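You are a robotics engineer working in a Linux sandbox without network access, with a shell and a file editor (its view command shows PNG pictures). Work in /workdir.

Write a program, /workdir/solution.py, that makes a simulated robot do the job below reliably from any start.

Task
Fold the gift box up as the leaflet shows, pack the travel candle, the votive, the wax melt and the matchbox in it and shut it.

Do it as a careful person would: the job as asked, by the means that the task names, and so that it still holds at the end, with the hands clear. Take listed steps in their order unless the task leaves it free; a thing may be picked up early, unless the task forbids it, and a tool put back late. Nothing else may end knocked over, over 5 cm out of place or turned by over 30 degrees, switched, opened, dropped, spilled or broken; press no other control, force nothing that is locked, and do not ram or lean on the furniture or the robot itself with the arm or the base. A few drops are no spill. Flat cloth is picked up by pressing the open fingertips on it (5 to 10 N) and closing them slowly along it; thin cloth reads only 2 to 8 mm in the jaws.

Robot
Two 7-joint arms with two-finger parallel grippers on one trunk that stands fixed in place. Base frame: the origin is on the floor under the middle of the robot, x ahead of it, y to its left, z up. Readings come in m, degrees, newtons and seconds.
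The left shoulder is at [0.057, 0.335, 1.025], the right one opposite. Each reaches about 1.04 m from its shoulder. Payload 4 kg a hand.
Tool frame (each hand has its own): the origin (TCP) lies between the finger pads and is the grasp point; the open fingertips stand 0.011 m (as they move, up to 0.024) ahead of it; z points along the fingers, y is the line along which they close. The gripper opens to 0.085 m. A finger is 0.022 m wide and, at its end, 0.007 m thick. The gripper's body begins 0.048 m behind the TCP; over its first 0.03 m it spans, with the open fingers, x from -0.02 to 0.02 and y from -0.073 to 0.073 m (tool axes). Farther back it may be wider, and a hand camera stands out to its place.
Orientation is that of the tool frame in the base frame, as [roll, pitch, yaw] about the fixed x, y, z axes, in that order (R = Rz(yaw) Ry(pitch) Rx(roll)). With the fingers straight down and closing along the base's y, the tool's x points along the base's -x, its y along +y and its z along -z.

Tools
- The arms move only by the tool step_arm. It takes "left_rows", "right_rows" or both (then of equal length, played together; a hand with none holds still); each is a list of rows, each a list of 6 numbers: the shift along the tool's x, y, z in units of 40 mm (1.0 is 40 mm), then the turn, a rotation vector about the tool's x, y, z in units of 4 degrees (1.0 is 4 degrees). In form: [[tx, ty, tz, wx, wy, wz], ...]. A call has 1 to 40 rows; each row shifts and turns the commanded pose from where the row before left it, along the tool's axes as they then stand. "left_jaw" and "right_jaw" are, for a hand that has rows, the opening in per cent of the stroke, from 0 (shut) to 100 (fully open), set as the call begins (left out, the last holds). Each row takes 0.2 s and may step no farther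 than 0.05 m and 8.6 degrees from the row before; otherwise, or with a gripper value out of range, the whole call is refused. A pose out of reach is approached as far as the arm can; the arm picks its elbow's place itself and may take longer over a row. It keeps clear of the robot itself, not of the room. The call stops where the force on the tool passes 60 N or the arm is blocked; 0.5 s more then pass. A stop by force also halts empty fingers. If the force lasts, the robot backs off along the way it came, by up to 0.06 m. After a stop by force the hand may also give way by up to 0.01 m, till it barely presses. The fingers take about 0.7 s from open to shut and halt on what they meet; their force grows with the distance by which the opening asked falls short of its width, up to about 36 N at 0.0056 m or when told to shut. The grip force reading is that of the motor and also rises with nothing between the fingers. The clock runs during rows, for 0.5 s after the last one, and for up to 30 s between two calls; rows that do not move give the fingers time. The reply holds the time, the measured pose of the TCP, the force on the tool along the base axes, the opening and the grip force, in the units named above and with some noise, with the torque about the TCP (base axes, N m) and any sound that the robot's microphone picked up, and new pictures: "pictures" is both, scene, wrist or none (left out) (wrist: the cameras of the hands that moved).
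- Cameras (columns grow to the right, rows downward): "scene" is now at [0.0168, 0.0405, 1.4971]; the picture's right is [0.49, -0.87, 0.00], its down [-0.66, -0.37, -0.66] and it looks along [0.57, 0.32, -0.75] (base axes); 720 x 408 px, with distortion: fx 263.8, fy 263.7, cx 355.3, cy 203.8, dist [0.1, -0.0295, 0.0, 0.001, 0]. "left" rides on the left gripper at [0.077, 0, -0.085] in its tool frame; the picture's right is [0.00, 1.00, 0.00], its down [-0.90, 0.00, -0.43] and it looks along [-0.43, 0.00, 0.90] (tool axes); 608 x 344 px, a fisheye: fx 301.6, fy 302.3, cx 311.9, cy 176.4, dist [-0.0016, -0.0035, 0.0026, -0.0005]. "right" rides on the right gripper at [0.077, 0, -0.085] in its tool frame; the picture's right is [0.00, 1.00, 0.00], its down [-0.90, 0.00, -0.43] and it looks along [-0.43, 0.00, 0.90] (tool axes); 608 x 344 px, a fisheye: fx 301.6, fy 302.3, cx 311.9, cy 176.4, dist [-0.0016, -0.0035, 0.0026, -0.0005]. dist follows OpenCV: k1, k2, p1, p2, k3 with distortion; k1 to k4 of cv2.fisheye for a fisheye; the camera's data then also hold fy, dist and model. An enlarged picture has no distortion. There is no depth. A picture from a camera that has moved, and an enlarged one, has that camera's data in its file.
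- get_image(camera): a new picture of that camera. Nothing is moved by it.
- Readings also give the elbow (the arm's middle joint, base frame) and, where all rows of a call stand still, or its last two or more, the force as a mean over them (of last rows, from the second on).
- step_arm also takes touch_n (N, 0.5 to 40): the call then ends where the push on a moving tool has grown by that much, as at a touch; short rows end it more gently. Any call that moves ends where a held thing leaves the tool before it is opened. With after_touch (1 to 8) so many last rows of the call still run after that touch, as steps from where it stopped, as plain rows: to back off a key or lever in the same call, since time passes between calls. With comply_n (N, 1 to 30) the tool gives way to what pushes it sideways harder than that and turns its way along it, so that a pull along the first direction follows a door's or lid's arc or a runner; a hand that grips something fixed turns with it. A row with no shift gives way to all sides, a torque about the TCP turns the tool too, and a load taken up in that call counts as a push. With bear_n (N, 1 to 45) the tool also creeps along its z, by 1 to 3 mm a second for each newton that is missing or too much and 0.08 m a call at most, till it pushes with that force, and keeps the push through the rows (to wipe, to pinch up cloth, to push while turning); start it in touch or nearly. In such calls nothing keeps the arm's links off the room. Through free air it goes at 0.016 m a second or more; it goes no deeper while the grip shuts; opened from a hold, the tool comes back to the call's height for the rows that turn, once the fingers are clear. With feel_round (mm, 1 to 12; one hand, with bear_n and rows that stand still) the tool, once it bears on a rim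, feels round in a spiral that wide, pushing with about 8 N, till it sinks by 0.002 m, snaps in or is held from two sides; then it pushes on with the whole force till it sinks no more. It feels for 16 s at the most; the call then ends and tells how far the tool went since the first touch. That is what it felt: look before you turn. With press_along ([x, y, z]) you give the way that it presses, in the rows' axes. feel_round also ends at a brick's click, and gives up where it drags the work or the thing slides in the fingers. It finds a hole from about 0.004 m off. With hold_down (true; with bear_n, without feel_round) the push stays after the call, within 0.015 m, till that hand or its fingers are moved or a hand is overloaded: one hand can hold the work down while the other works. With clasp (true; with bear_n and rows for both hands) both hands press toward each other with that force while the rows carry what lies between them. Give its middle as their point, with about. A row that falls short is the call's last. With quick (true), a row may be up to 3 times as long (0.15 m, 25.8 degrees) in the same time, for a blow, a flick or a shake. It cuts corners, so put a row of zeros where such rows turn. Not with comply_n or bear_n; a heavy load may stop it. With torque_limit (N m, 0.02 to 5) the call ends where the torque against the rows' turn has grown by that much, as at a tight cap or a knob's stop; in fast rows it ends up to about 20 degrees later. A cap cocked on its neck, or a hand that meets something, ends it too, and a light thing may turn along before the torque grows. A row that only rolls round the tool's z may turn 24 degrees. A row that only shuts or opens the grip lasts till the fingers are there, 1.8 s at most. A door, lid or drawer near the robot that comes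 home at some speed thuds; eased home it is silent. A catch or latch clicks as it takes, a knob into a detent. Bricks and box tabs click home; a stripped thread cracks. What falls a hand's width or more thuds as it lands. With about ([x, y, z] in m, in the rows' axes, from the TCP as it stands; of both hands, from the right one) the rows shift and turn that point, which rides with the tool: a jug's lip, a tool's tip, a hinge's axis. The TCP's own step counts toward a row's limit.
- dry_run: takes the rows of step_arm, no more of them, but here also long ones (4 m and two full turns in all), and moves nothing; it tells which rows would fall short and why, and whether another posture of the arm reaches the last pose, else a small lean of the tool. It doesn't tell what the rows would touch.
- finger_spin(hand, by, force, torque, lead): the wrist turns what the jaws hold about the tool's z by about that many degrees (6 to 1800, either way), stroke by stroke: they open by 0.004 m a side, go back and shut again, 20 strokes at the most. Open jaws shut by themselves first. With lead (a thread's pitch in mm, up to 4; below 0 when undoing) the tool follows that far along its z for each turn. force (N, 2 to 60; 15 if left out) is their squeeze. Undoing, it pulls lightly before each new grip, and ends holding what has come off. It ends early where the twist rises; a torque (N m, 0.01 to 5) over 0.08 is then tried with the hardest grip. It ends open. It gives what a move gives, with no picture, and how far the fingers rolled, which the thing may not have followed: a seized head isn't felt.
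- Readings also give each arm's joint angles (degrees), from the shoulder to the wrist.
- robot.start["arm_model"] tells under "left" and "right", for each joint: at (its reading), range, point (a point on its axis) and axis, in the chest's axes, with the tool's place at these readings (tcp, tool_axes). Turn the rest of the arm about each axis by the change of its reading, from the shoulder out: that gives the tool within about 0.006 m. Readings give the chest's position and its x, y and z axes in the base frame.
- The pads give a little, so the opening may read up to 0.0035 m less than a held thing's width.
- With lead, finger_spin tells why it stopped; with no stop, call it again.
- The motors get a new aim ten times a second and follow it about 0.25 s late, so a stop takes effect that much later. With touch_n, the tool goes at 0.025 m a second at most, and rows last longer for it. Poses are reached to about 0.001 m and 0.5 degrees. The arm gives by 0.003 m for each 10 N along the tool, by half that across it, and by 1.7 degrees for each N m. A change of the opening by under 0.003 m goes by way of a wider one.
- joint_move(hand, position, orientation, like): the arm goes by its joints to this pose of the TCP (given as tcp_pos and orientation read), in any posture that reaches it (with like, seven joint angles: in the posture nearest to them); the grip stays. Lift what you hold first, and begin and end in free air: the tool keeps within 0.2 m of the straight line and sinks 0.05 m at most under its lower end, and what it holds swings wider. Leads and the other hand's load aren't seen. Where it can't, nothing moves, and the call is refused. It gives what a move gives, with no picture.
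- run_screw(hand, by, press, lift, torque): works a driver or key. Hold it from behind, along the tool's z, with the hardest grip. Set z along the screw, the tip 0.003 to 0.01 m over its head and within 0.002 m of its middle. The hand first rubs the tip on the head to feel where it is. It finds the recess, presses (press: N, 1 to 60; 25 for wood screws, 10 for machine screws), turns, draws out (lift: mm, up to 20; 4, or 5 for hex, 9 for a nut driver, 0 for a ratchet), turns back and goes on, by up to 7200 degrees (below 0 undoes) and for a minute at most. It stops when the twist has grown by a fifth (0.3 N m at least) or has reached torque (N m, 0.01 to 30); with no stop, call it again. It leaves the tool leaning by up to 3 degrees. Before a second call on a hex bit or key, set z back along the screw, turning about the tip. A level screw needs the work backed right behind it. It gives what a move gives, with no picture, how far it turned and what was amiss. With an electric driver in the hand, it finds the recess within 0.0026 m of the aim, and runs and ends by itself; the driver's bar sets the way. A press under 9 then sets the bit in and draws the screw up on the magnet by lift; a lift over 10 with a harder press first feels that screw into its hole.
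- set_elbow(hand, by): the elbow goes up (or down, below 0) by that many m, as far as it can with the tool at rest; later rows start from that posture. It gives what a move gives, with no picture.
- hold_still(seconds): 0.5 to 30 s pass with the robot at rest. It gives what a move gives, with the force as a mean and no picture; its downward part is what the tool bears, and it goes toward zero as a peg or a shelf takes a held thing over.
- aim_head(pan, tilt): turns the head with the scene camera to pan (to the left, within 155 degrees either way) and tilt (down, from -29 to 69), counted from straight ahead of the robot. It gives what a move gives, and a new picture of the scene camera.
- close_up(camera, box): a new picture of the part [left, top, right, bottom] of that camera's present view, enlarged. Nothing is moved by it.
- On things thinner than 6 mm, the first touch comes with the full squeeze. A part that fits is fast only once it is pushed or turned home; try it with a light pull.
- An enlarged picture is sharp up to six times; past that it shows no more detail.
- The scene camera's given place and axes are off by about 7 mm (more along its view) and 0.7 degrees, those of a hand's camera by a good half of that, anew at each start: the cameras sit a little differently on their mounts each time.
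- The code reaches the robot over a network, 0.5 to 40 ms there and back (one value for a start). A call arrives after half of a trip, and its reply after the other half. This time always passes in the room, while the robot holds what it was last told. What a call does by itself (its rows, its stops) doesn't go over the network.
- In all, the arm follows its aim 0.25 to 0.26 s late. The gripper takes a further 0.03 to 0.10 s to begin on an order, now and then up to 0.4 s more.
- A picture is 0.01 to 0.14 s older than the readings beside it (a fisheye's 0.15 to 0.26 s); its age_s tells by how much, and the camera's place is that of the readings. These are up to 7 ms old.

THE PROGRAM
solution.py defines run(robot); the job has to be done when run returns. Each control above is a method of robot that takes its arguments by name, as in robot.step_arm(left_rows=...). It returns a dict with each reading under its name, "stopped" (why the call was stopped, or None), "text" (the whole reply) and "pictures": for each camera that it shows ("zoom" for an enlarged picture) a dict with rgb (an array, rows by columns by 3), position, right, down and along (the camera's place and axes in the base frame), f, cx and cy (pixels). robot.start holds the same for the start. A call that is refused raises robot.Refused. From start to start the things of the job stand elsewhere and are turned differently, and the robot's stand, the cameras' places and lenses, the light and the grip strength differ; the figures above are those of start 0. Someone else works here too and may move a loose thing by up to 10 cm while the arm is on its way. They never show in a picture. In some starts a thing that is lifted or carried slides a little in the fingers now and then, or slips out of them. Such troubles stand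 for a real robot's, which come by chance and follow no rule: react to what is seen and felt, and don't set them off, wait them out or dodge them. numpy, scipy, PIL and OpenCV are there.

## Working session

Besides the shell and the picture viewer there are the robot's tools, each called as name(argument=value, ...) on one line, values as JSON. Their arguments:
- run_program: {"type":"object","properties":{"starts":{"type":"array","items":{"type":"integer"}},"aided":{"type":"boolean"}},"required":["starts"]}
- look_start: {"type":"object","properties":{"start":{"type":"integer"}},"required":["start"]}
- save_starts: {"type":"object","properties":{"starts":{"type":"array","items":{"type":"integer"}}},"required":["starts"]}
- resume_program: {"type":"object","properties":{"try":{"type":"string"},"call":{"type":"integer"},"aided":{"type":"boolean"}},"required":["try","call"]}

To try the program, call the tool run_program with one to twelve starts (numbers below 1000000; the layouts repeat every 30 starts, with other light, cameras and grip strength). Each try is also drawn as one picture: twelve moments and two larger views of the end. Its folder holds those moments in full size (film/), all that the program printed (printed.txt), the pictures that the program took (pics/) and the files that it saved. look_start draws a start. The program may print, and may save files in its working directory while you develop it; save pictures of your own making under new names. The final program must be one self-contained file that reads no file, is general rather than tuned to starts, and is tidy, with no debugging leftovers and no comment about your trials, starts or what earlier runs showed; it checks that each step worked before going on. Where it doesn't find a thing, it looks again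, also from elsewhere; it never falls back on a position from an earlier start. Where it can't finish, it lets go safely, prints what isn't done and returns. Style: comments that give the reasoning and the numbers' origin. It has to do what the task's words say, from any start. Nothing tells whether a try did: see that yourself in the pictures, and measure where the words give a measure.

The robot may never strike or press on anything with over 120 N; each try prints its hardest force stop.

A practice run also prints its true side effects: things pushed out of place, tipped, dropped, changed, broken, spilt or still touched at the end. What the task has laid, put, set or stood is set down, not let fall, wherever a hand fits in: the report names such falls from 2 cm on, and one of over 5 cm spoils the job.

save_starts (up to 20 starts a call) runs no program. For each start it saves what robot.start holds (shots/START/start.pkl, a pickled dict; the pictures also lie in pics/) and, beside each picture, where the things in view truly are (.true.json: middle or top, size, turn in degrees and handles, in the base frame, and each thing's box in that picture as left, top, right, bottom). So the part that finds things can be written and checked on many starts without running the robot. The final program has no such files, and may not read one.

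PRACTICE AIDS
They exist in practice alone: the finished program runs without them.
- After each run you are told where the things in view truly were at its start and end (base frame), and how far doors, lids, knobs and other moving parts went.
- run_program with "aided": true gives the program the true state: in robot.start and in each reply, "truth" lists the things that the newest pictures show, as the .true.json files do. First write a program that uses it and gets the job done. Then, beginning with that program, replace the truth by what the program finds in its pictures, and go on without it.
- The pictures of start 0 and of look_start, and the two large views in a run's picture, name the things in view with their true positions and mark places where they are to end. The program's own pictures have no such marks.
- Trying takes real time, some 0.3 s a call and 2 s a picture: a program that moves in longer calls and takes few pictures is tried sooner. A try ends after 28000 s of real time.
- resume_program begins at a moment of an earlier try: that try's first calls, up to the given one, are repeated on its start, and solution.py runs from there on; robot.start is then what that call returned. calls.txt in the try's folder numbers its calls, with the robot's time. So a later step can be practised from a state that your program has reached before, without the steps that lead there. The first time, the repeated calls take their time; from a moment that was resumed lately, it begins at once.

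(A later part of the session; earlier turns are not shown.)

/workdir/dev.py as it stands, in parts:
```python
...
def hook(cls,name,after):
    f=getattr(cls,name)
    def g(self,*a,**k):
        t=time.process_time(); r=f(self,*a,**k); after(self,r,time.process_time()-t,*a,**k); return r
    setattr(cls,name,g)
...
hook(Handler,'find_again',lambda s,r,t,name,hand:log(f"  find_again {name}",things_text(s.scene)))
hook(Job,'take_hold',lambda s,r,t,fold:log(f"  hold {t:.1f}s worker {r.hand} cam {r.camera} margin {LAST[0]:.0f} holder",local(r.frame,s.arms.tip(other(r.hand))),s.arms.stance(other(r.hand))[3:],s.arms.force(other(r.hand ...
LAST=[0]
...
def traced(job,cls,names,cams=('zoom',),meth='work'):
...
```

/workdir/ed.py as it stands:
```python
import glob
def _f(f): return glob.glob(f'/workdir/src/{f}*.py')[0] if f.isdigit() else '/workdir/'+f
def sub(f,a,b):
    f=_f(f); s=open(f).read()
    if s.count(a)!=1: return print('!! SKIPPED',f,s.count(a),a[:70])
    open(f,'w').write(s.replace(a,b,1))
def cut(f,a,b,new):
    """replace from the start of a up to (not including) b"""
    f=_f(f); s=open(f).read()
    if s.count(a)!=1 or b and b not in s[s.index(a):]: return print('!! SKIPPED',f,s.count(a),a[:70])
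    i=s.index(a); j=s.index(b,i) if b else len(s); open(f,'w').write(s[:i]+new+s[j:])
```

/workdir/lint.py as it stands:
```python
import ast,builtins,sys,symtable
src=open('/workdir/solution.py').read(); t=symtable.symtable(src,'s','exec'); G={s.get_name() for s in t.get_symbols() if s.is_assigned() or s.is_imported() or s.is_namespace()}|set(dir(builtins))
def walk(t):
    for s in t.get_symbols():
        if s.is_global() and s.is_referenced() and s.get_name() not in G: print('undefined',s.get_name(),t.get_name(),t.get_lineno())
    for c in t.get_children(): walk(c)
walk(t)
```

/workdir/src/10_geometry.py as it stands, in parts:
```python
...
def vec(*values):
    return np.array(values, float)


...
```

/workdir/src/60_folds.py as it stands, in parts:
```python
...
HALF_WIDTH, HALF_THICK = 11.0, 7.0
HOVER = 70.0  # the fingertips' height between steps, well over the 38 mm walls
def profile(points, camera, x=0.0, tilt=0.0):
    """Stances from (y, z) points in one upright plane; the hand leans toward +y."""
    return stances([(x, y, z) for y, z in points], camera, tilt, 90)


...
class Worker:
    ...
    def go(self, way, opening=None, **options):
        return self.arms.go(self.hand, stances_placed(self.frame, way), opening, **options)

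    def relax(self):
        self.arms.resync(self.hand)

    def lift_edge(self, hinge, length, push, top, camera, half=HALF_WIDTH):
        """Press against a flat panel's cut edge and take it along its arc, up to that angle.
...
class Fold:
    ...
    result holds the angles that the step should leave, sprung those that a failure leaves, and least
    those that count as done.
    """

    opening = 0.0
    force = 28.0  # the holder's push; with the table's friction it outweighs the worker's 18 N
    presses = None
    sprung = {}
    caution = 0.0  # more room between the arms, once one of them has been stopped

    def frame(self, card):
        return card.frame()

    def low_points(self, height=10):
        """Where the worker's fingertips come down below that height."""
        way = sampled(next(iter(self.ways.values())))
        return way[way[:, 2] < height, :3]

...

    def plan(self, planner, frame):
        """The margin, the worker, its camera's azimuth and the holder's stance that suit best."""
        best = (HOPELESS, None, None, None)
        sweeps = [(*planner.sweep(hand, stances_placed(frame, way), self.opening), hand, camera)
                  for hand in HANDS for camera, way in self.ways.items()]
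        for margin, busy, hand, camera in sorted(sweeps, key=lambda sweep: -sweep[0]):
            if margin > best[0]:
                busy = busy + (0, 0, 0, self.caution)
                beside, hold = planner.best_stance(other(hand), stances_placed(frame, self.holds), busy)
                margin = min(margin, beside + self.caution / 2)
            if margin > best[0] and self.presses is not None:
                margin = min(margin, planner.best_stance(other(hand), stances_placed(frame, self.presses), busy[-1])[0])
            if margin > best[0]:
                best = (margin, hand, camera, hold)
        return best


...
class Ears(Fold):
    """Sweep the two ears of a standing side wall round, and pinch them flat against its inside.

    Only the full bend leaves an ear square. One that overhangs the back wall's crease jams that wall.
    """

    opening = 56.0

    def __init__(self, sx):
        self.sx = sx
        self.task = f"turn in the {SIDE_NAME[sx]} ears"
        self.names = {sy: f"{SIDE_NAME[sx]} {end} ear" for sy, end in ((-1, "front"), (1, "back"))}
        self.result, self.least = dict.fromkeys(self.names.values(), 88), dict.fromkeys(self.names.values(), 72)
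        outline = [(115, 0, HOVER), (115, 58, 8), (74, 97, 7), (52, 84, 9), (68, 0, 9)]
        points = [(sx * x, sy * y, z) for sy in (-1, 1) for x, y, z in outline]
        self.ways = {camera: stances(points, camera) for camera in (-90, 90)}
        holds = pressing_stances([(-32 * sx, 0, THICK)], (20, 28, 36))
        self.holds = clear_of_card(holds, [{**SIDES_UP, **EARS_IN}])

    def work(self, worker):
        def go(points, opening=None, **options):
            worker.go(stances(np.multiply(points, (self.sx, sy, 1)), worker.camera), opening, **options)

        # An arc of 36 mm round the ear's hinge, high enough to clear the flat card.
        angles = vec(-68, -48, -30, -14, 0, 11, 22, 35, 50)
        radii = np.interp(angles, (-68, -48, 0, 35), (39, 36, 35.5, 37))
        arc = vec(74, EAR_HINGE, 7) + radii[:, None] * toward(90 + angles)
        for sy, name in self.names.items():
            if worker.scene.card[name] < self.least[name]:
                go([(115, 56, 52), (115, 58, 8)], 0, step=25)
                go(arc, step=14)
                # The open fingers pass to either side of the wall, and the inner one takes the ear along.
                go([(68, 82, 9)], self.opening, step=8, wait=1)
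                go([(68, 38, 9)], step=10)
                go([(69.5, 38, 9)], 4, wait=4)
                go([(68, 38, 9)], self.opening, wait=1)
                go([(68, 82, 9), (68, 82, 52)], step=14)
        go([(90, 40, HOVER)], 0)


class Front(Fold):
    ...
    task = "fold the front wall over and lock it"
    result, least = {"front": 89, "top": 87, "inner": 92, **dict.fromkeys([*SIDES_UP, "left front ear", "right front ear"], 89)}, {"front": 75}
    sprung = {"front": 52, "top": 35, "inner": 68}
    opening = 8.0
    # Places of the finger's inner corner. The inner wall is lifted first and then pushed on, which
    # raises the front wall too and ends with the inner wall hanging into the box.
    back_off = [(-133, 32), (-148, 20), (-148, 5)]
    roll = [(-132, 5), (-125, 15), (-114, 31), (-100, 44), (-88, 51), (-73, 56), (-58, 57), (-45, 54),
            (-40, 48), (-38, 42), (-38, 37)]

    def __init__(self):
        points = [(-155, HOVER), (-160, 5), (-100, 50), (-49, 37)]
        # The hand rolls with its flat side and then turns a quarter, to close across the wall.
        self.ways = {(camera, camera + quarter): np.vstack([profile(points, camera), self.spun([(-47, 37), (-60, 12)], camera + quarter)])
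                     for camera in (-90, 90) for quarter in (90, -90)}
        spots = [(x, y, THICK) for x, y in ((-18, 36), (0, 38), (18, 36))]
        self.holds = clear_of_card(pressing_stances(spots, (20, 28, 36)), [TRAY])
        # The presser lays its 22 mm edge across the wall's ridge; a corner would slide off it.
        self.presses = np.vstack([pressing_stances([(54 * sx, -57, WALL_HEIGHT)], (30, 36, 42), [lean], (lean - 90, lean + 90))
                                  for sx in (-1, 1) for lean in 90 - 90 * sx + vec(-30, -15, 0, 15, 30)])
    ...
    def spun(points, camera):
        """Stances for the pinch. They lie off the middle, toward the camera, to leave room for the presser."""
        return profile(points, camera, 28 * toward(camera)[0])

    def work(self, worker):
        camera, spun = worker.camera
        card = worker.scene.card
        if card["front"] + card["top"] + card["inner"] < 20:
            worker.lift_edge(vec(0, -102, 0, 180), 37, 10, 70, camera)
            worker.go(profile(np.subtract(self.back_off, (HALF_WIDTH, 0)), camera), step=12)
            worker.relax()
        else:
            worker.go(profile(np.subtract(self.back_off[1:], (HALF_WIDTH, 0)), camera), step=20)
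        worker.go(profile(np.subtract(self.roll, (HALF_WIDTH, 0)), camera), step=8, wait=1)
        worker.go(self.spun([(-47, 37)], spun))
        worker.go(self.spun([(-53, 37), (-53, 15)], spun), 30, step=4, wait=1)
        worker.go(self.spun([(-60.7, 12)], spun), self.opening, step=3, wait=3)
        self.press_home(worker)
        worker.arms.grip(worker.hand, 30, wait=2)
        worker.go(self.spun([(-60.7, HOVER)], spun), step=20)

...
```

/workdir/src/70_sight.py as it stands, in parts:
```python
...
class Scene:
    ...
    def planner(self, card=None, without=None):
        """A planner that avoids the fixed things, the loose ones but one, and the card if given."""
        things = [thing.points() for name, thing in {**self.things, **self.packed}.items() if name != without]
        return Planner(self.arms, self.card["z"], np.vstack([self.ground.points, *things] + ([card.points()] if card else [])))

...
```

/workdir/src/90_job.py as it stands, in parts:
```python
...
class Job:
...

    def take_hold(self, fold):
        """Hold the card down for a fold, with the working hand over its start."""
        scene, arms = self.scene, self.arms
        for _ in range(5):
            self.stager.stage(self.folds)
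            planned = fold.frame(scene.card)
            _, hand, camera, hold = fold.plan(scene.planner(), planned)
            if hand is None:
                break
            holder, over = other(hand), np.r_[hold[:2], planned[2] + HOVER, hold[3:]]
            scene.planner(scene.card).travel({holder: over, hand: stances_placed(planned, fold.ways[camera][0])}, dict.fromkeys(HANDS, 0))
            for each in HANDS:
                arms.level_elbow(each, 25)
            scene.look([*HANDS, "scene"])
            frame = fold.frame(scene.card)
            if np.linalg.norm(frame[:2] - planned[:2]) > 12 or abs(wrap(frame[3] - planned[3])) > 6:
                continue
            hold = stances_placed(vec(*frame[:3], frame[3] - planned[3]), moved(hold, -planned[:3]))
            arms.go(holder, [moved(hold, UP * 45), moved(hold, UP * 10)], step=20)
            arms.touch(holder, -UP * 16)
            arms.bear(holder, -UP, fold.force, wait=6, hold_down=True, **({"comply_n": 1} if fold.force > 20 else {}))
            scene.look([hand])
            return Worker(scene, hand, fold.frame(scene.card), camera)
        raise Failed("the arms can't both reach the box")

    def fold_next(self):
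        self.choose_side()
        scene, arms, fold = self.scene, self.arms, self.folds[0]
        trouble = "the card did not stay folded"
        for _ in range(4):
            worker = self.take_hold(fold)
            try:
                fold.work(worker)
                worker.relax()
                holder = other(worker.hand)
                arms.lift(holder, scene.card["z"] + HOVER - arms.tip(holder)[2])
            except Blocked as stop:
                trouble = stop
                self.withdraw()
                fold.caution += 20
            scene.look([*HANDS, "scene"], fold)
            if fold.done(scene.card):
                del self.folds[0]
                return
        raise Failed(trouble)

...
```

run_program(starts=[60,61,62,66], aided=true)

```text
start 60: the program ran to its end; ended at 361 s after 236 calls; force stops 0; side effects: none; picture: runs/053_start60/film.png
truly, at the start (base frame, m): gift box middle [0.604, 0.075, 0.741], turned -58.0 degrees; travel candle middle [0.481, 0.241, 0.753], turned 29.0 degrees; gift box inside top [0.606, 0.075, 0.743], turned -58.0 degrees; votive middle [0.729, -0.093, 0.754], turned 173.0 degrees; wax melt middle [0.65, 0.29, 0.749], turned 33.0 degrees; matchbox middle [0.821, 0.021, 0.748], turned 115.0 degrees; gift box right front ear middle [0.582, -0.044, 0.741], turned to 0.0 degrees (shut 90.0, open 0.0); gift box inner wall middle [0.5, 0.009, 0.741], turned to 0.0 degrees (shut 90.0, open 0.0); gift box wall top middle [0.517, 0.02, 0.741], turned to 0.0 degrees (shut 90.0, open 0.0); gift box front wall middle [0.535, 0.031, 0.741], turned to -0.0 degrees (shut 90.0, open 0.0); gift box left back ear middle [0.626, 0.193, 0.741], turned to 0.0 degrees (shut 90.0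, open 0.0); gift box right side middle [0.651, -0.001, 0.741], turned to 0.0 degrees (shut 90.0, open 0.0); gift box left side middle [0.557, 0.15, 0.741], turned to 0.0 degrees (shut 90.0, open 0.0); leaflet middle [0.802, 0.427, 0.873], turned -47.0 degrees; gift box left lid wing middle [0.698, 0.227, 0.741], turned to 0.0 degrees (shut 90.0, open 0.0); gift box left front ear middle [0.488, 0.106, 0.741], turned to 0.0 degrees (shut 90.0, open 0.0)
truly, at the end (base frame, m): gift box middle [0.498, 0.179, 0.741], turned -151.0 degrees; travel candle middle [0.562, 0.365, 0.753], turned 29.0 degrees; gift box inside top [0.498, 0.178, 0.743], turned -151.0 degrees; votive middle [0.729, -0.093, 0.754], turned 173.0 degrees; wax melt middle [0.65, 0.29, 0.749], turned 33.0 degrees; matchbox middle [0.821, 0.021, 0.748], turned 115.0 degrees; gift box left side middle [0.563, 0.216, 0.759], turned to 77.0 degrees (shut 90.0, open 0.0); gift box right back ear middle [0.48, 0.081, 0.761], turned to 36.7 degrees (shut 90.0, open 0.0); gift box right side middle [0.432, 0.142, 0.759], turned to 76.9 degrees (shut 90.0, open 0.0); gift box left front ear middle [0.515, 0.259, 0.763], turned to 90.2 degrees (shut 90.0, open 0.0); gift box left back ear middle [0.576, 0.154, 0.763], turned to 90.9 degrees (shut 90.0, open 0.0); gift box right front ear middle [0.418, 0.208, 0.763], turned to 81.7 degrees (shut 90.0, open 0.0); gift box front wall middle [0.457, 0.251, 0.742], turned to 0.1 degrees (shut 90.0, open 0.0); gift box back wall middle [0.538, 0.108, 0.742], turned to 0.0 degrees (shut 90.0, open 0.0); gift box wall top middle [0.447, 0.269, 0.742], turned to -0.0 degrees (shut 90.0, open 0.0); gift box right lid wing middle [0.507, 0.0, 0.742], turned to -0.0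 degrees (shut 90.0, open 0.0)
truly, parts that move: gift box right front ear turns from 90 (shut) to 0 (open) degrees: 0 at the start, -21.3 to 172 on the way, 81.7 at the end; gift box inner wall turns from 90 (shut) to 0 (open) degrees: 0 at the start, 0 to 0 on the way, -0 at the end; gift box wall top turns from 90 (shut) to 0 (open) degrees: 0 at the start, 0 to 0 on the way, -0 at the end; gift box front wall turns from 90 (shut) to 0 (open) degrees: -0 at the start, -0 to 0.1 on the way, 0.1 at the end; gift box left back ear turns from 90 (shut) to 0 (open) degrees: 0 at the start, -27.9 to 172 on the way, 90.9 at the end; gift box right side turns from 90 (shut) to 0 (open) degrees: 0 at the start, 0 to 144.1 on the way, 76.9 at the end; gift box left side turns from 90 (shut) to 0 (open) degrees: 0 at the start, 0 to 146.5 on the way, 77 at the end; gift box left lid wing turns from 90 (shut) to 0 (open) degrees: 0 at the start, 0 to 0 on the way, -0 at the end

start 61: the program ran to its end; ended at 388 s after 277 calls; force stops 0; side effects: none; picture: runs/053_start61/film.png
truly, at the start (base frame, m): gift box middle [0.456, -0.012, 0.741], turned -96.0 degrees; travel candle middle [0.413, 0.299, 0.753], turned 32.0 degrees; gift box inside top [0.457, -0.013, 0.743], turned -96.0 degrees; votive middle [0.376, -0.165, 0.754], turned -50.0 degrees; wax melt middle [0.503, 0.171, 0.749], turned 31.0 degrees; matchbox middle [0.425, -0.25, 0.748], turned -29.0 degrees; gift box right back ear middle [0.526, -0.11, 0.741], turned to 0.0 degrees (shut 90.0, open 0.0); gift box left side middle [0.466, 0.076, 0.741], turned to 0.0 degrees (shut 90.0, open 0.0); gift box right side middle [0.446, -0.101, 0.741], turned to 0.0 degrees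 (shut 90.0, open 0.0); gift box left front ear middle [0.384, 0.085, 0.741], turned to 0.0 degrees (shut 90.0, open 0.0); gift box left back ear middle [0.546, 0.067, 0.741], turned to 0.0 degrees (shut 90.0, open 0.0); gift box right lid wing middle [0.606, -0.109, 0.741], turned to 0.0 degrees (shut 90.0, open 0.0); heart note shelf middle [0.528, -0.393, 0.748], turned 0.0 degrees; gift box right front ear middle [0.364, -0.091, 0.741], turned to 0.0 degrees (shut 90.0, open 0.0); gift box back wall middle [0.537, -0.021, 0.741], turned to -0.0 degrees (shut 90.0, open 0.0); gift box left lid wing middle [0.624, 0.049, 0.741], turned to 0.0 degrees (shut 90.0, open 0.0)
truly, at the end (base frame, m): gift box middle [0.45, -0.013, 0.741], turned -94.0 degrees; travel candle middle [0.413, 0.299, 0.753], turned 32.0 degrees; gift box inside top [0.452, -0.013, 0.743], turned -94.0 degrees; votive middle [0.366, -0.178, 0.754], turned -49.0 degrees; wax melt middle [0.503, 0.171, 0.749], turned 31.0 degrees; matchbox middle [0.425, -0.25, 0.748], turned -29.0 degrees; gift box left back ear middle [0.522, 0.045, 0.766], turned to 70.7 degrees (shut 90.0, open 0.0); gift box right front ear middle [0.385, -0.069, 0.767], turned to 90.6 degrees (shut 90.0, open 0.0); gift box right side middle [0.444, -0.093, 0.757], turned to 61.8 degrees (shut 90.0, open 0.0); gift box left side middle [0.456, 0.067, 0.757], turned to 60.9 degrees (shut 90.0, open 0.0); gift box right back ear middle [0.511, -0.081, 0.766], turned to 72.8 degrees (shut 90.0, open 0.0); gift box left front ear middle [0.394, 0.053, 0.767], turned to 90.9 degrees (shut 90.0, open 0.0); gift box front wall middle [0.368, -0.007, 0.742], turned to 0.4 degrees (shut 90.0, open 0.0); gift box back wall middle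 [0.531, -0.019, 0.742], turned to 0.0 degrees (shut 90.0, open 0.0); gift box wall top middle [0.347, -0.005, 0.742], turned to -0.0 degrees (shut 90.0, open 0.0); gift box left lid wing middle [0.616, 0.054, 0.742], turned to 0.0 degrees (shut 90.0, open 0.0)
truly, parts that move: gift box right back ear turns from 90 (shut) to 0 (open) degrees: 0 at the start, -42.1 to 172 on the way, 72.8 at the end; gift box left side turns from 90 (shut) to 0 (open) degrees: 0 at the start, 0 to 148.7 on the way, 60.9 at the end; gift box right side turns from 90 (shut) to 0 (open) degrees: 0 at the start, 0 to 150.6 on the way, 61.8 at the end; gift box left front ear turns from 90 (shut) to 0 (open) degrees: 0 at the start, -35.2 to 172 on the way, 90.9 at the end; gift box left back ear turns from 90 (shut) to 0 (open) degrees: 0 at the start, -35.1 to 172 on the way, 70.7 at the end; gift box right lid wing turns from 90 (shut) to 0 (open) degrees: 0 at the start, 0 to 0 on the way, -0 at the end; gift box right front ear turns from 90 (shut) to 0 (open) degrees: 0 at the start, -42.2 to 172 on the way, 90.6 at the end; gift box back wall turns from 90 (shut) to 0 (open) degrees: -0 at the start, -0 to 0.3 on the way, 0 at the end

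start 62: the program ran to its end; ended at 353 s after 239 calls; force stops 0; side effects: none; picture: runs/053_start62/film.png
truly, at the start (base frame, m): gift box middle [0.598, -0.002, 0.741], turned -43.0 degrees; travel candle middle [0.401, 0.251, 0.753], turned -48.0 degrees; gift box inside top [0.599, -0.001, 0.743], turned -43.0 degrees; votive middle [0.68, -0.153, 0.754], turned -150.0 degrees; wax melt middle [0.523, 0.163, 0.749], turned 76.0 degrees; matchbox middle [0.749, -0.27, 0.748], turned -72.0 degrees; gift box inner wall middle [0.514, -0.092, 0.741], turned to 0.0 degrees (shut 90.0, open 0.0); gift box wall top middle [0.528, -0.077, 0.741], turned to 0.0 degrees (shut 90.0, open 0.0); gift box right front ear middle [0.607, -0.123, 0.741], turned to 0.0 degrees (shut 90.0, open 0.0); gift box front wall middle [0.542, -0.062, 0.741], turned to -0.0 degrees (shut 90.0, open 0.0); gift box left front ear middle [0.477, -0.001, 0.741], turned to 0.0 degrees (shut 90.0, open 0.0); gift box right side middle [0.663, -0.063, 0.741], turned to 0.0 degrees (shut 90.0, open 0.0); gift box left back ear middle [0.589, 0.117, 0.741], turned to 0.0 degrees (shut 90.0, open 0.0); gift box left side middle [0.533, 0.059, 0.741], turned to 0.0 degrees (shut 90.0, open 0.0); gift box left lid wing middle [0.65, 0.169, 0.741], turned to 0.0 degrees (shut 90.0, open 0.0); gift box back wall middle [0.654, 0.057, 0.741], turned to -0.0 degrees (shut 90.0, open 0.0)
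truly, at the end (base frame, m): gift box middle [0.491, 0.156, 0.741], turned -165.0 degrees; travel candle middle [0.458, 0.351, 0.753], turned -49.0 degrees; gift box inside top [0.491, 0.154, 0.743], turned -165.0 degrees; votive middle [0.68, -0.153, 0.754], turned -150.0 degrees; wax melt middle [0.646, 0.258, 0.749], turned 76.0 degrees; matchbox middle [0.749, -0.27, 0.748], turned -72.0 degrees; gift box right back ear middle [0.45, 0.065, 0.761], turned to 37.8 degrees (shut 90.0, open 0.0); gift box right side middle [0.418, 0.136, 0.759], turned to 76.4 degrees (shut 90.0, open 0.0); gift box left front ear middle [0.532, 0.23, 0.766], turned to 90.3 degrees (shut 90.0, open 0.0); gift box left side middle [0.567, 0.177, 0.758], turned to 66.3 degrees (shut 90.0, open 0.0); gift box left back ear middle [0.565, 0.113, 0.765], turned to 90.5 degrees (shut 90.0, open 0.0); gift box right front ear middle [0.42, 0.204, 0.763], turned to 79.1 degrees (shut 90.0, open 0.0); gift box front wall middle [0.469, 0.235, 0.742], turned to 0.1 degrees (shut 90.0, open 0.0); gift box back wall middle [0.513, 0.077, 0.742], turned to 0.0 degrees (shut 90.0, open 0.0); gift box wall top middle [0.464, 0.255, 0.742], turned to -0.0 degrees (shut 90.0, open 0.0); gift box right lid wing middle [0.457, -0.02, 0.742], turned to 0.0 degrees (shut 90.0, open 0.0)
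truly, parts that move: gift box inner wall turns from 90 (shut) to 0 (open) degrees: 0 at the start, 0 to 0 on the way, -0 at the end; gift box wall top turns from 90 (shut) to 0 (open) degrees: 0 at the start, 0 to 0 on the way, -0 at the end; gift box right front ear turns from 90 (shut) to 0 (open) degrees: 0 at the start, -17.5 to 172 on the way, 79.1 at the end; gift box front wall turns from 90 (shut) to 0 (open) degrees: -0 at the start, -0 to 0.2 on the way, 0.1 at the end; gift box left front ear turns from 90 (shut) to 0 (open) degrees: 0 at the start, -32 to 172.1 on the way, 90.3 at the end; gift box right side turns from 90 (shut) to 0 (open) degrees: 0 at the start, 0 to 142.6 on the way, 76.4 at the end; gift box left back ear turns from 90 (shut) to 0 (open) degrees: 0 at the start, -32 to 172.1 on the way, 90.5 at the end; gift box left side turns from 90 (shut) to 0 (open) degrees: 0 at the start, 0 to 147.9 on the way, 66.3 at the end

start 66: the program ran to its end; ended at 716 s after 373 calls; force stops 0; side effects: none; picture: runs/053_start66/film.png
truly, at the start (base frame, m): gift box middle [0.545, 0.231, 0.741], turned 154.0 degrees; travel candle middle [0.359, 0.25, 0.753], turned 127.0 degrees; gift box inside top [0.544, 0.229, 0.743], turned 154.0 degrees; votive middle [0.624, -0.061, 0.754], turned -67.0 degrees; wax melt middle [0.39, 0.173, 0.749], turned 44.0 degrees; matchbox middle [0.815, -0.077, 0.748], turned -156.0 degrees; gift box right front ear middle [0.502, 0.343, 0.741], turned to 0.0 degrees (shut 90.0, open 0.0); gift box wall top middle [0.591, 0.323, 0.741], turned to 0.0 degrees (shut 90.0, open 0.0); gift box inner wall middle [0.6, 0.341, 0.741], turned to 0.0 degrees (shut 90.0, open 0.0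); gift box front wall middle [0.581, 0.304, 0.741], turned to -0.0 degrees (shut 90.0, open 0.0); gift box right side middle [0.465, 0.27, 0.741], turned to 0.0 degrees (shut 90.0, open 0.0); gift box right back ear middle [0.43, 0.197, 0.741], turned to 0.0 degrees (shut 90.0, open 0.0); gift box left front ear middle [0.661, 0.265, 0.741], turned to 0.0 degrees (shut 90.0, open 0.0); gift box back wall middle [0.509, 0.157, 0.741], turned to -0.0 degrees (shut 90.0, open 0.0); gift box left side middle [0.625, 0.191, 0.741], turned to 0.0 degrees (shut 90.0, open 0.0); leaflet middle [0.816, 0.386, 0.873], turned -50.0 degrees
truly, at the end (base frame, m): gift box middle [0.551, 0.195, 0.742], turned -164.0 degrees; travel candle middle [0.359, 0.25, 0.753], turned 127.0 degrees; gift box inside top [0.552, 0.194, 0.743], turned -164.0 degrees; votive middle [0.637, -0.147, 0.754], turned -67.0 degrees; wax melt middle [0.412, 0.35, 0.749], turned 44.0 degrees; matchbox middle [0.815, -0.077, 0.748], turned -156.0 degrees; gift box inner wall middle [0.532, 0.263, 0.782], turned to 61.5 degrees (shut 90.0, open 0.0); gift box right front ear middle [0.483, 0.239, 0.763], turned to 90.5 degrees (shut 90.0, open 0.0); gift box wall top middle [0.528, 0.279, 0.772], turned to 45.7 degrees (shut 90.0, open 0.0); gift box left front ear middle [0.588, 0.268, 0.763], turned to 90.7 degrees (shut 90.0, open 0.0); gift box right side middle [0.479, 0.175, 0.759], turned to 77.8 degrees (shut 90.0, open 0.0); gift box front wall middle [0.531, 0.268, 0.755], turned to 49.9 degrees (shut 90.0, open 0.0); gift box left side middle [0.624, 0.216, 0.759], turned to 76.3 degrees (shut 90.0, open 0.0); gift box right back ear middle [0.515, 0.117, 0.763], turned to 76.8 degrees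 (shut 90.0, open 0.0); gift box left back ear middle [0.622, 0.152, 0.763], turned to 88.7 degrees (shut 90.0, open 0.0); gift box back wall middle [0.573, 0.117, 0.742], turned to -0.0 degrees (shut 90.0, open 0.0)
truly, parts that move: gift box right front ear turns from 90 (shut) to 0 (open) degrees: 0 at the start, -30.2 to 172 on the way, 90.5 at the end; gift box wall top turns from 90 (shut) to 0 (open) degrees: 0 at the start, 0 to 81.1 on the way, 45.7 at the end; gift box inner wall turns from 90 (shut) to 0 (open) degrees: 0 at the start, 0 to 104.8 on the way, 61.5 at the end; gift box front wall turns from 90 (shut) to 0 (open) degrees: -0 at the start, -0.2 to 95.1 on the way, 49.9 at the end; gift box right side turns from 90 (shut) to 0 (open) degrees: 0 at the start, 0 to 147.4 on the way, 77.8 at the end; gift box right back ear turns from 90 (shut) to 0 (open) degrees: 0 at the start, -30.2 to 172 on the way, 76.8 at the end; gift box left front ear turns from 90 (shut) to 0 (open) degrees: 0 at the start, -16.2 to 172 on the way, 90.7 at the end; gift box back wall turns from 90 (shut) to 0 (open) degrees: -0 at the start, -0.3 to 0.3 on the way, -0 at the end
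```

```bash
cd /workdir; ./L 60 4; for s in 61 62 66; do ./L $s 4 | grep -v "work:\|lift_edge\|get_under"; done
```

```text
/workdir/runs/053_start60
[78 137s] STEP 4 fold_next turn in the right ears
[88 155s] hold 0.6s worker left cam -90 margin 16 holder [24.4 6.1 7.2] [4.8 -27.7 -60.2] [-3.4 -2.6 20.6]
[108 184s] look3 0.84 at [598 70 300] err [0.7 0.7] 0.5 LS=77/65 LFE=89 LBE=90 RS=74 RFE=-8 RBE=-9
[108 184s] STEP 5 fold_next turn in the right ears
[108 184s] stageplan 7.6s goal [500 175 739.7 210] [16, 12, 16, 16, 16, 16, 16, 16]
[115 203s] pick travel candle left ([480.4, 242.5, 739.7], [0.6, -0.5], [0, 0, -150] 48.2
[120 211s] set_down travel candle [560 365 739.7] high 0.0
[124 218s] look2 0.78 at [598 72 300] err [2.8 0] 0.5 LS=72/65 LFE=89 LBE=90 RS=72/77 RFE=-8 RBE=-9
[133 232s] look2 0.88 at [504 175 210] err [1.1 -1.2] 0.3 LS=77 LFE=89 LBE=90 RS=72/77 RFE=-7 RBE=-7
[143 245s] hold 9.7s worker right cam -90 margin 16 holder [-23 3.2 7] [17.8 21.3 30.1] [-2.7 0.9 22.4]
[163 272s] look3 0.89 at [502 177 209] err [0.7 -0.6] 0.6 LS=78 LFE=91 LBE=90 RS=76 RFE=72/78 RBE=48/32
[172 281s] hold 0.5s worker right cam -90 margin 16 holder [-22.3 2.4 7] [18.2 21.1 29.5] [-3 0.7 22.8]
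[192 312s] look3 0.88 at [500 178 209] err [-0.3 -1] 0.1 LS=76 LFE=91 LBE=91 RS=76 RFE=74/82 RBE=46/34
[200 320s] hold 0.7s worker right cam -90 margin 16 holder [-22.7 4 7.2] [18.5 21 28.8] [-3 1 22.9]
[213 335s] look3 0.93 at [499 178 209] err [-0.3 -0.6] -0.1 LS=76 LFE=92 LBE=91 RS=77 RFE=76/82 RBE=45/36
[221 342s] hold 0.6s worker right cam -90 margin 16 holder [-22.4 4 7.2] [18.1 20.8 28.9] [-2.6 1.1 22.7]
[234 358s] look3 0.90 at [498 179 209] err [0.4 -0.1] -0.2 LS=77 LFE=91 LBE=91 RS=76 RFE=75/82 RBE=46/37
[234 358s] FAILED Failed('the card did not stay folded' fold_next:1966 < run:2077
/workdir/runs/053_start61
[82 144s] STEP 4 fold_next turn in the right ears
[89 154s] pick votive right ([376.3, -161 , 739.5], [0.7, -2], [7.5, -13 , -60] 39.6
[94 162s] set_down votive [365 -175 739.5] high 0.0
[104 179s] hold 1.1s worker right cam -90 margin 1 holder [-24 -2.7 7.7] [3 27.8 83.8] [-2.3 1.7 23.3]
[124 207s] look3 0.98 at [450 -12 263] err [-0 2.3] -0.8 LS=75/78 LFE=-12 LBE=-11/-14 RS=79 RFE=90 RBE=39/32
[135 224s] hold 0.8s worker right cam 90 margin -1 holder [-21.4 -2.3 7.7] [3.3 27.7 82.7] [-2.2 2.2 22.9]
[148 239s] look3 0.96 at [451 -12 264] err [-0.7 2.6] -0.3 LS=75/78 LFE=-13 LBE=-12/-14 RS=63 RFE=89 RBE=72
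[158 254s] hold 1.1s worker right cam -90 margin -0 holder [-23 -2.4 7.8] [2.8 27.6 84.4] [-2.3 2.3 22.7]
[164 258s] look3 0.94 at [451 -13 264] err [-0.9 2.1] -0.1 LS=74/78 LFE=-11/-14 LBE=-11/-14 RS=62 RFE=90 RBE=72
[172 265s] hold 0.8s worker right cam -90 margin -1 holder [-23 -3.5 7.7] [2.8 28 83.8] [-2.3 2.3 22.7]
[178 268s] look3 0.96 at [450 -12 264] err [-0.2 2.5] -0.2 LS=74/78 LFE=-12 LBE=-11/-14 RS=61 RFE=90 RBE=72
[178 268s] STEP 5 fold_next turn in the left ears
[189 286s] hold 0.6s worker left cam 90 margin 13 holder [21.2 -3.9 7.5] [6.9 -27.2 -96] [-2.5 -1.8 22.7]
[209 315s] look3 0.97 at [452 -11 264] err [1.1 1] 0.0 LS=63 LFE=94/91 LBE=65/71 RS=62 RFE=90 RBE=71
[218 323s] hold 0.7s worker left cam 90 margin 13 holder [22.2 -4.5 7.5] [6.6 -27.3 -96.3] [-2.4 -1.5 23]
[231 338s] look3 0.98 at [451 -11 265] err [0.8 0.9] 0.2 LS=61 LFE=95/91 LBE=67/71 RS=60 RFE=90 RBE=72
[240 346s] hold 0.8s worker left cam 90 margin 11 holder [22.3 -4.4 7.6] [7.1 -27 -95] [-1.6 -1.4 22.7]
[253 362s] look3 0.97 at [450 -12 265] err [1.1 1.1] 0.0 LS=61 LFE=95/91 LBE=66/71 RS=60 RFE=90 RBE=72
[262 370s] hold 0.6s worker left cam 90 margin 11 holder [22.4 -4.4 7.4] [7.5 -27.3 -94.8] [-1.6 -2 23]
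[275 384s] look3 0.93 at [449 -12 266] err [1.2 1.4] 0.2 LS=61 LFE=94/91 LBE=67/71 RS=59 RFE=90 RBE=73
[275 384s] FAILED Failed('the card did not stay folded' fold_next:1966 < run:2077
/workdir/runs/053_start62
[78 136s] STEP 4 fold_next turn in the right ears
[88 148s] hold 0.6s worker left cam -90 margin -9 holder [25.4 4.7 7.3] [11.3 -25.8 -46.3] [-2.8 -1.9 20.6]
[108 176s] look3 0.82 at [592 -4 313] err [0 -0.8] -0.1 LS=63/66 LFE=91 LBE=90 RS=80/76 RFE=-7 RBE=-18/-5
[108 176s] STEP 5 fold_next turn in the right ears
[108 176s] stageplan 4.1s goal [500 150 739.6 195] [9, 16, 16, 16, 16, 16, 16, 16]
[115 192s] pick travel candle left ([400.7, 252.6, 739.6], [-1.7, 0.4], [10.6, 10.6, -135] 48.1
[120 200s] set_down travel candle [455 350 739.6] high 0.0
[127 209s] pick wax melt left ([524.5, 166 , 739.6], [-2.5, -1], [0, 0, -135] 45.8
[132 217s] set_down wax melt [650 260 739.6] high 0.0
[135 224s] look2 0.85 at [593 -6 313] err [-1.7 -0.8] -0.3 LS=66 LFE=91 LBE=90 RS=77 RFE=-7 RBE=-18/-5
[144 238s] look2 0.87 at [499 151 195] err [2 -2.1] 0.0 LS=67 LFE=90 LBE=90 RS=75 RFE=-5 RBE=-16/-5
[153 251s] hold 7.0s worker right cam -90 margin 9 holder [-20.4 6.9 6.5] [15.9 22.8 15.2] [-2.5 0.6 22.4]
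[173 281s] look3 0.77 at [497 152 195] err [1 -1] 0.2 LS=68 LFE=90 LBE=90 RS=75 RFE=73/79 RBE=47/34
[182 289s] hold 0.6s worker right cam -90 margin 9 holder [-20.9 4.9 6.5] [16.1 23 15] [-2.9 0.7 22.4]
[195 305s] look3 0.79 at [495 153 195] err [0.6 -0.8] -0.2 LS=67 LFE=91 LBE=90 RS=75 RFE=74/79 RBE=48/35
[203 312s] hold 0.8s worker right cam -90 margin 9 holder [-21.8 6.6 6.7] [15.9 23.1 15.5] [-3 1.6 22.2]
[216 327s] look3 0.85 at [494 154 195] err [0.3 -1.2] -0.4 LS=68 LFE=90 LBE=90 RS=76 RFE=73/79 RBE=47/37
[224 335s] hold 0.9s worker right cam -90 margin 9 holder [-20.1 5.2 6.6] [15.9 23 15.5] [-3.3 0.6 22.7]
[237 350s] look3 0.81 at [492 155 196] err [0.9 -1.1] -0.6 LS=68 LFE=90 LBE=89 RS=76 RFE=73/79 RBE=46/38
[237 350s] FAILED Failed('the card did not stay folded' fold_next:1966 < run:2077
/workdir/runs/053_start66
[90 155s] STEP 4 fold_next turn in the right ears
[102 179s] hold 0.7s worker left cam -90 margin -7 holder [-23.9 -9 7.8] [14.7 -33.1 -26] [-3.1 -3.2 19.1]
[122 208s] look3 0.82 at [536 224 154] err [-2 2.3] 0.0 LS=76 LFE=-19/-4 LBE=-22/-4 RS=79 RFE=89 RBE=38/34
[132 224s] hold 0.5s worker left cam 90 margin -9 holder [-23.4 -8.2 8.1] [14.6 -32.8 -25.9] [-2.6 -3.1 18.9]
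[145 239s] look3 0.86 at [535 222 154] err [-2.2 2.9] -0.4 LS=76 LFE=-17/-4 LBE=-19/-4 RS=72 RFE=89 RBE=90
[145 239s] STEP 5 fold_next turn in the left ears
[155 263s] hold 1.0s worker left cam 90 margin 16 holder [22.4 -11 7.8] [-35 -8.9 154.2] [-2 -3.2 19.6]
[175 292s] look3 0.94 at [533 219 155] err [-0.6 2.5] 0.3 LS=76 LFE=90 LBE=38/35 RS=73 RFE=89 RBE=90/83
[183 300s] hold 0.5s worker left cam 90 margin 16 holder [22.7 -8.6 7.9] [-35 -8.9 154.8] [-2.3 -3 19.7]
[196 316s] look3 0.96 at [531 217 155] err [-0.6 2.7] -0.1 LS=76 LFE=90 LBE=37 RS=74 RFE=90 RBE=90/80
[204 324s] hold 0.6s worker left cam 90 margin 16 holder [22.5 -7.3 7.7] [-34.7 -9.3 155.3] [-2 -2.9 19.4]
[217 340s] look3 0.91 at [529 213 155] err [-0.5 2.7] 0.1 LS=74/65 LFE=88 LBE=88 RS=75 RFE=91 RBE=90/77
[217 340s] STEP 6 fold_next fold the front wall over and lock it
[226 350s] hold 0.8s worker left cam (90, 180 margin 8 holder [10.9 30.7 7.9] [-35.9 3.5 214.7] [-2.7 -2.7 20.3]
[236 374s] STOP stopped in row 5 (left hand: the held thing left the tool; the commanded pose is now the measured one
[244 390s] STOP stopped in row 7 (right hand: the arm was blocked; the commanded pose is now the measured one
[251 402s] look3 0.72 at [513 194 151] err [0.1 -0.4] 0.0 front=47/52 top=36/31 inner=69/30 LS=77 LFE=88/85 LBE=88 RS=67/76 RFE=91/86 RBE=89/77
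[251 402s] stageplan 203.0s goal [550 150 739.7 195] [-2, 16, 16, 16, 16, 16, 16]
[258 442s] pick votive right ([624.1, -61.1, 739.7], [-5.1, 1.1], [0, 0, 90] 40.3
[263 450s] set_down votive [635 -145 739.7] high 0.0
[266 456s] look2 0.87 at [515 196 151] err [0.5 2.6] 0.3 front=45/52 top=36/31 inner=69/30 LS=76 LFE=88/85 LBE=88 RS=69/76 RFE=91/86 RBE=89/77
[275 467s] look2 0.89 at [553 155 194] err [0.5 3.5] 0.7 front=49/52 top=37/31 inner=69/30 LS=79/76 LFE=88 LBE=88 RS=71/76 RFE=91/86 RBE=89/77
[286 482s] hold 206.0s worker left cam (-90, -180 margin -2 holder [-7 29 8.4] [-9.7 -34.6 -76.3] [-3.1 -2.7 20.2]
[301 522s] STOP stopped in row 2 (left hand: the held thing left the tool; the commanded pose is now the measured one
[307 526s] look3 0.77 at [550 166 196] err [-2 1.1] 0.2 front=57/53 top=35/46 inner=67/62 LS=84/76 LFE=88/85 LBE=88 RS=74/78 RFE=91/85 RBE=89/77
[307 526s] stageplan 234.7s goal [549.8 166.5 739.7 195.8] [-2, 16, 15, 16, 16, 16, 16]
[318 576s] hold 237.0s worker left cam (-90, -180 margin -2 holder [-4.6 28.7 8.3] [-8.7 -34.7 -74.2] [-3.2 -2.9 20.1]
[329 610s] STOP stopped in row 4 (left hand: the held thing left the tool; the commanded pose is now the measured one
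[330 611s] STOP stopped in row 3 (left hand: the held thing left the tool; the commanded pose is now the measured one
[340 622s] look3 0.97 at [551 182 195] err [0.1 1.5] -0.2 front=58/52 top=36/46 inner=68/62 LS=79/76 LFE=88/91 LBE=88 RS=77 RFE=91 RBE=89/77
[340 622s] stageplan 254.7s goal [550.7 181.5 739.7 195.2] [-2, 16, 16, 16, 16, 16, 16]
[351 670s] hold 256.8s worker left cam (-90, -180 margin -2 holder [-6 29.9 8.4] [-9.5 -34.8 -75.2] [-2.6 -2.5 19.6]
[361 698s] STOP stopped in row 5 (left hand: the held thing left the tool; the commanded pose is now the measured one
[371 713s] look3 0.87 at [550 198 196] err [-0.1 2.8] 0.4 front=51 top=35/46 inner=68/62 LS=79/76 LFE=88/91 LBE=87 RS=81/78 RFE=92 RBE=89/77
[371 713s] FAILED Failed(Blocked('stopped in row 7 (right hand: the arm was blocked; the commanded pose is now the measured one' fold_next:1966 < run:2077
```

```bash
cd /workdir; sed -n 226,252p runs/053_start66/calls.txt | cut -c1-260; ls runs/053_start66/film; ls runs/053_start66/pics | sed -n '1,400p' | grep png | tr '\n' ' ' | cut -c1-2500
```

```text
226 349.8 s get_image
227 352.0 s step_arm
228 353.5 s step_arm
229 355.2 s step_arm
230 357.1 s step_arm
231 360.4 s step_arm
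232 362.1 s step_arm
233 367.1 s step_arm
234 370.2 s step_arm
235 372.5 s step_arm
236 373.8 s step_arm
237 374.8 s step_arm
238 375.9 s step_arm
239 376.8 s step_arm
240 381.6 s step_arm
241 384.3 s step_arm
242 386.2 s step_arm
243 388.1 s step_arm
244 390.5 s step_arm
245 391.5 s step_arm
246 397.6 s step_arm
247 400.6 s step_arm
248 402.1 s step_arm
249 402.1 s get_image
250 402.2 s get_image
251 402.3 s close_up
252 435.2 s step_arm
00_0s.png
01_21s.png
02_57s.png
03_86s.png
04_113s.png
05_142s.png
06_204s.png
07_259s.png
08_323s.png
09_402s.png
10_601s.png
11_716s.png
000_left.png 000_right.png 000_scene.png 002_scene.png 003_zoom.png 007_left.png 011_left.png 015_left.png 022_zoom.png 024_scene.png 025_zoom.png 029_left.png 045_right.png 049_right.png 053_right.png 056_zoom.png 059_left.png 060_right.png 061_zoom.png 066_left.png 080_left.png 081_right.png 083_zoom.png 088_left.png 089_right.png 090_zoom.png 095_left.png 109_left.png 110_right.png 111_zoom.png 119_left.png 120_right.png 121_zoom.png 125_left.png 146_left.png 147_right.png 148_zoom.png 153_left.png 154_right.png 155_zoom.png 159_left.png 171_left.png 172_right.png 173_zoom.png 178_left.png 179_right.png 180_zoom.png 185_left.png 205_left.png 206_right.png 207_zoom.png 209_left.png 210_right.png 211_zoom.png 215_left.png 227_left.png 228_right.png 229_zoom.png 231_left.png 232_right.png 233_zoom.png 238_left.png 250_left.png 251_right.png 252_zoom.png 255_left.png 256_right.png 257_zoom.png 261_left.png 287_left.png 288_right.png 289_zoom.png 293_right.png 304_left.png 305_zoom.png 313_zoom.png 314_left.png 315_zoom.png 319_left.png 320_right.png 321_zoom.png 325_left.png 326_zoom.png 347_left.png 348_right.png 349_zoom.png 354_left.png 355_right.png 356_zoom.png 360_left.png 361_zoom.png 382_left.png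 383_right.png 384_zoom.png 389_left.png 390_right.png 391_zoom.png 395_left.png 396_zoom.png 415_left.png 416_right.png 417_zoom.png 
```

View /workdir/runs/053_start66/film.png

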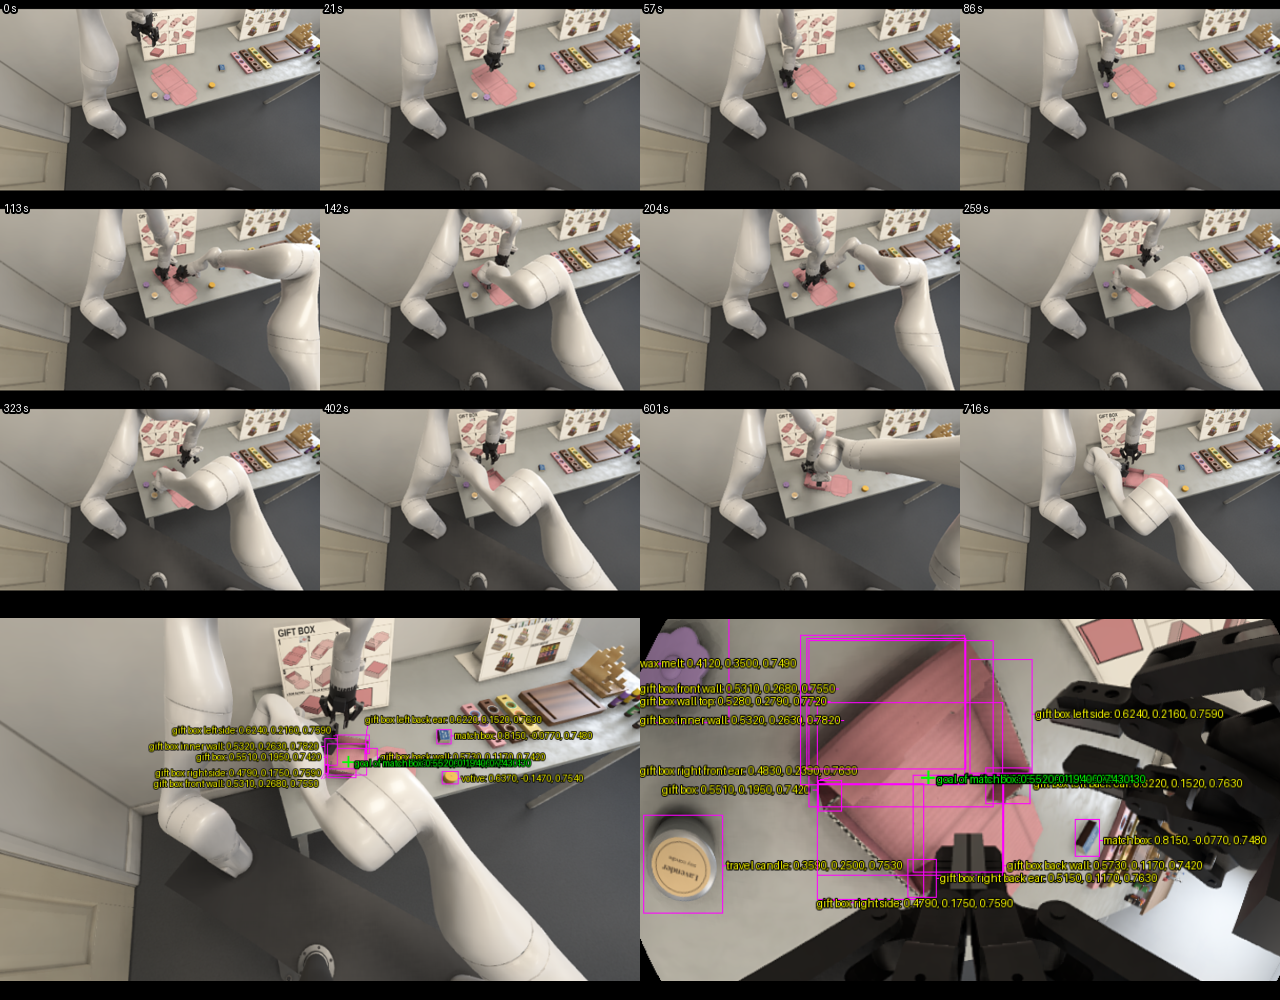

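```bash
cd /workdir; cat > /tmp/e.py <<'E'
exec(open('/workdir/ed.py').read())
sub('60','''    opening = 56.0

    def __init__(self, sx):''','''    opening = 44.0

    def __init__(self, sx):''')
sub('60','(52, 84, 9), (68, 0, 9)]','(52, 84, 9), (74, 0, 9)]')
cut('60','                go([(68, 82, 9)], self.opening, step=8, wait=1)','        go([(90, 40, HOVER)], 0)','''                go([(74, 84, 9)], self.opening, step=8, wait=1)
                go([(74, 40, 9)], step=8)
                go([(69.5, 38, 9)], 4, step=2, wait=2)
                go([(74, 40, 9)], self.opening, step=2)
                go([(74, 80, 9), (74, 80, 52)], step=14)
''')
sub('60','''    caution = 0.0  # more room between the arms, once one of them has been stopped
''','')
sub('60','''    def plan(self, planner, frame):
        """The margin, the worker, its camera's azimuth and the holder's stance that suit best."""''','''    def plan(self, planner, frame, caution=0.0):
        """The margin, the worker, its camera's azimuth and the holder's stance that suit best.

        caution asks for more room between the arms.
        """''')
sub('60','(0, 0, 0, self.caution)','(0, 0, 0, caution)')
sub('60','beside + self.caution / 2','beside + caution / 2')
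sub('90','def take_hold(self, fold):','def take_hold(self, fold, caution):')
sub('90','fold.plan(scene.planner(), planned)','fold.plan(scene.planner(), planned, caution)')
sub('90','''        trouble = "the card did not stay folded"
''','''        trouble, caution = "the card did not stay folded", 0.0
''')
sub('90','self.take_hold(fold)','self.take_hold(fold, caution)')
sub('90','fold.caution += 20','caution += 15')
sub('dev.py',"hook(Job,'take_hold',lambda s,r,t,fold:","hook(Job,'take_hold',lambda s,r,t,fold,c:")
sub('60','''            (-40, 48), (-38, 42), (-38, 37)]
''','''            (-40, 48), (-38, 42), (-38, 37)]
    # A wall that has sprung back is already curled, and lower.
    roll_again = [(-125, 25), (-110, 8), (-100, 20), (-88, 28), (-74, 36), (-60, 45), (-45, 45), (-38, 41), (-38, 37)]
''')
cut('60','''        if card["front"] + card["top"] + card["inner"] < 20:''','        worker.go(self.spun([(-47, 37)], spun))','''        bend = card["front"] + card["top"] + card["inner"]
        if bend < 20:
            worker.lift_edge(vec(0, -102, 0, 180), 37, 10, 70, camera)
            worker.go(profile(np.subtract(self.back_off, (HALF_WIDTH, 0)), camera), step=12)
            worker.relax()
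        elif bend < 120:
            worker.go(profile(np.subtract(self.back_off[1:], (HALF_WIDTH, 0)), camera), step=20)
        for p in (self.roll if bend < 120 else self.roll_again):
            worker.go(profile(np.subtract([p], (HALF_WIDTH, 0)), camera), step=8)
''')
E
python3 /tmp/e.py; cat > x3.py <<'E'
_init=Job.__init__
def __init__(job,robot):
    _init(job,robot)
    traced(job,Front,['base','front','top','inner','left side','right side','left front ear','right front ear'])
    for c in (Back,LayBack): traced(job,c,['base','back','lid','flap','left back ear','right back ear'])
    traced(job,Shut,['base','back','lid','flap','left wing','right wing','left back ear','right back ear','left side'])
Job.__init__=__init__
E
./B until=10 exp=x3.py; python3 lint.py
```

```text
(no output)
```

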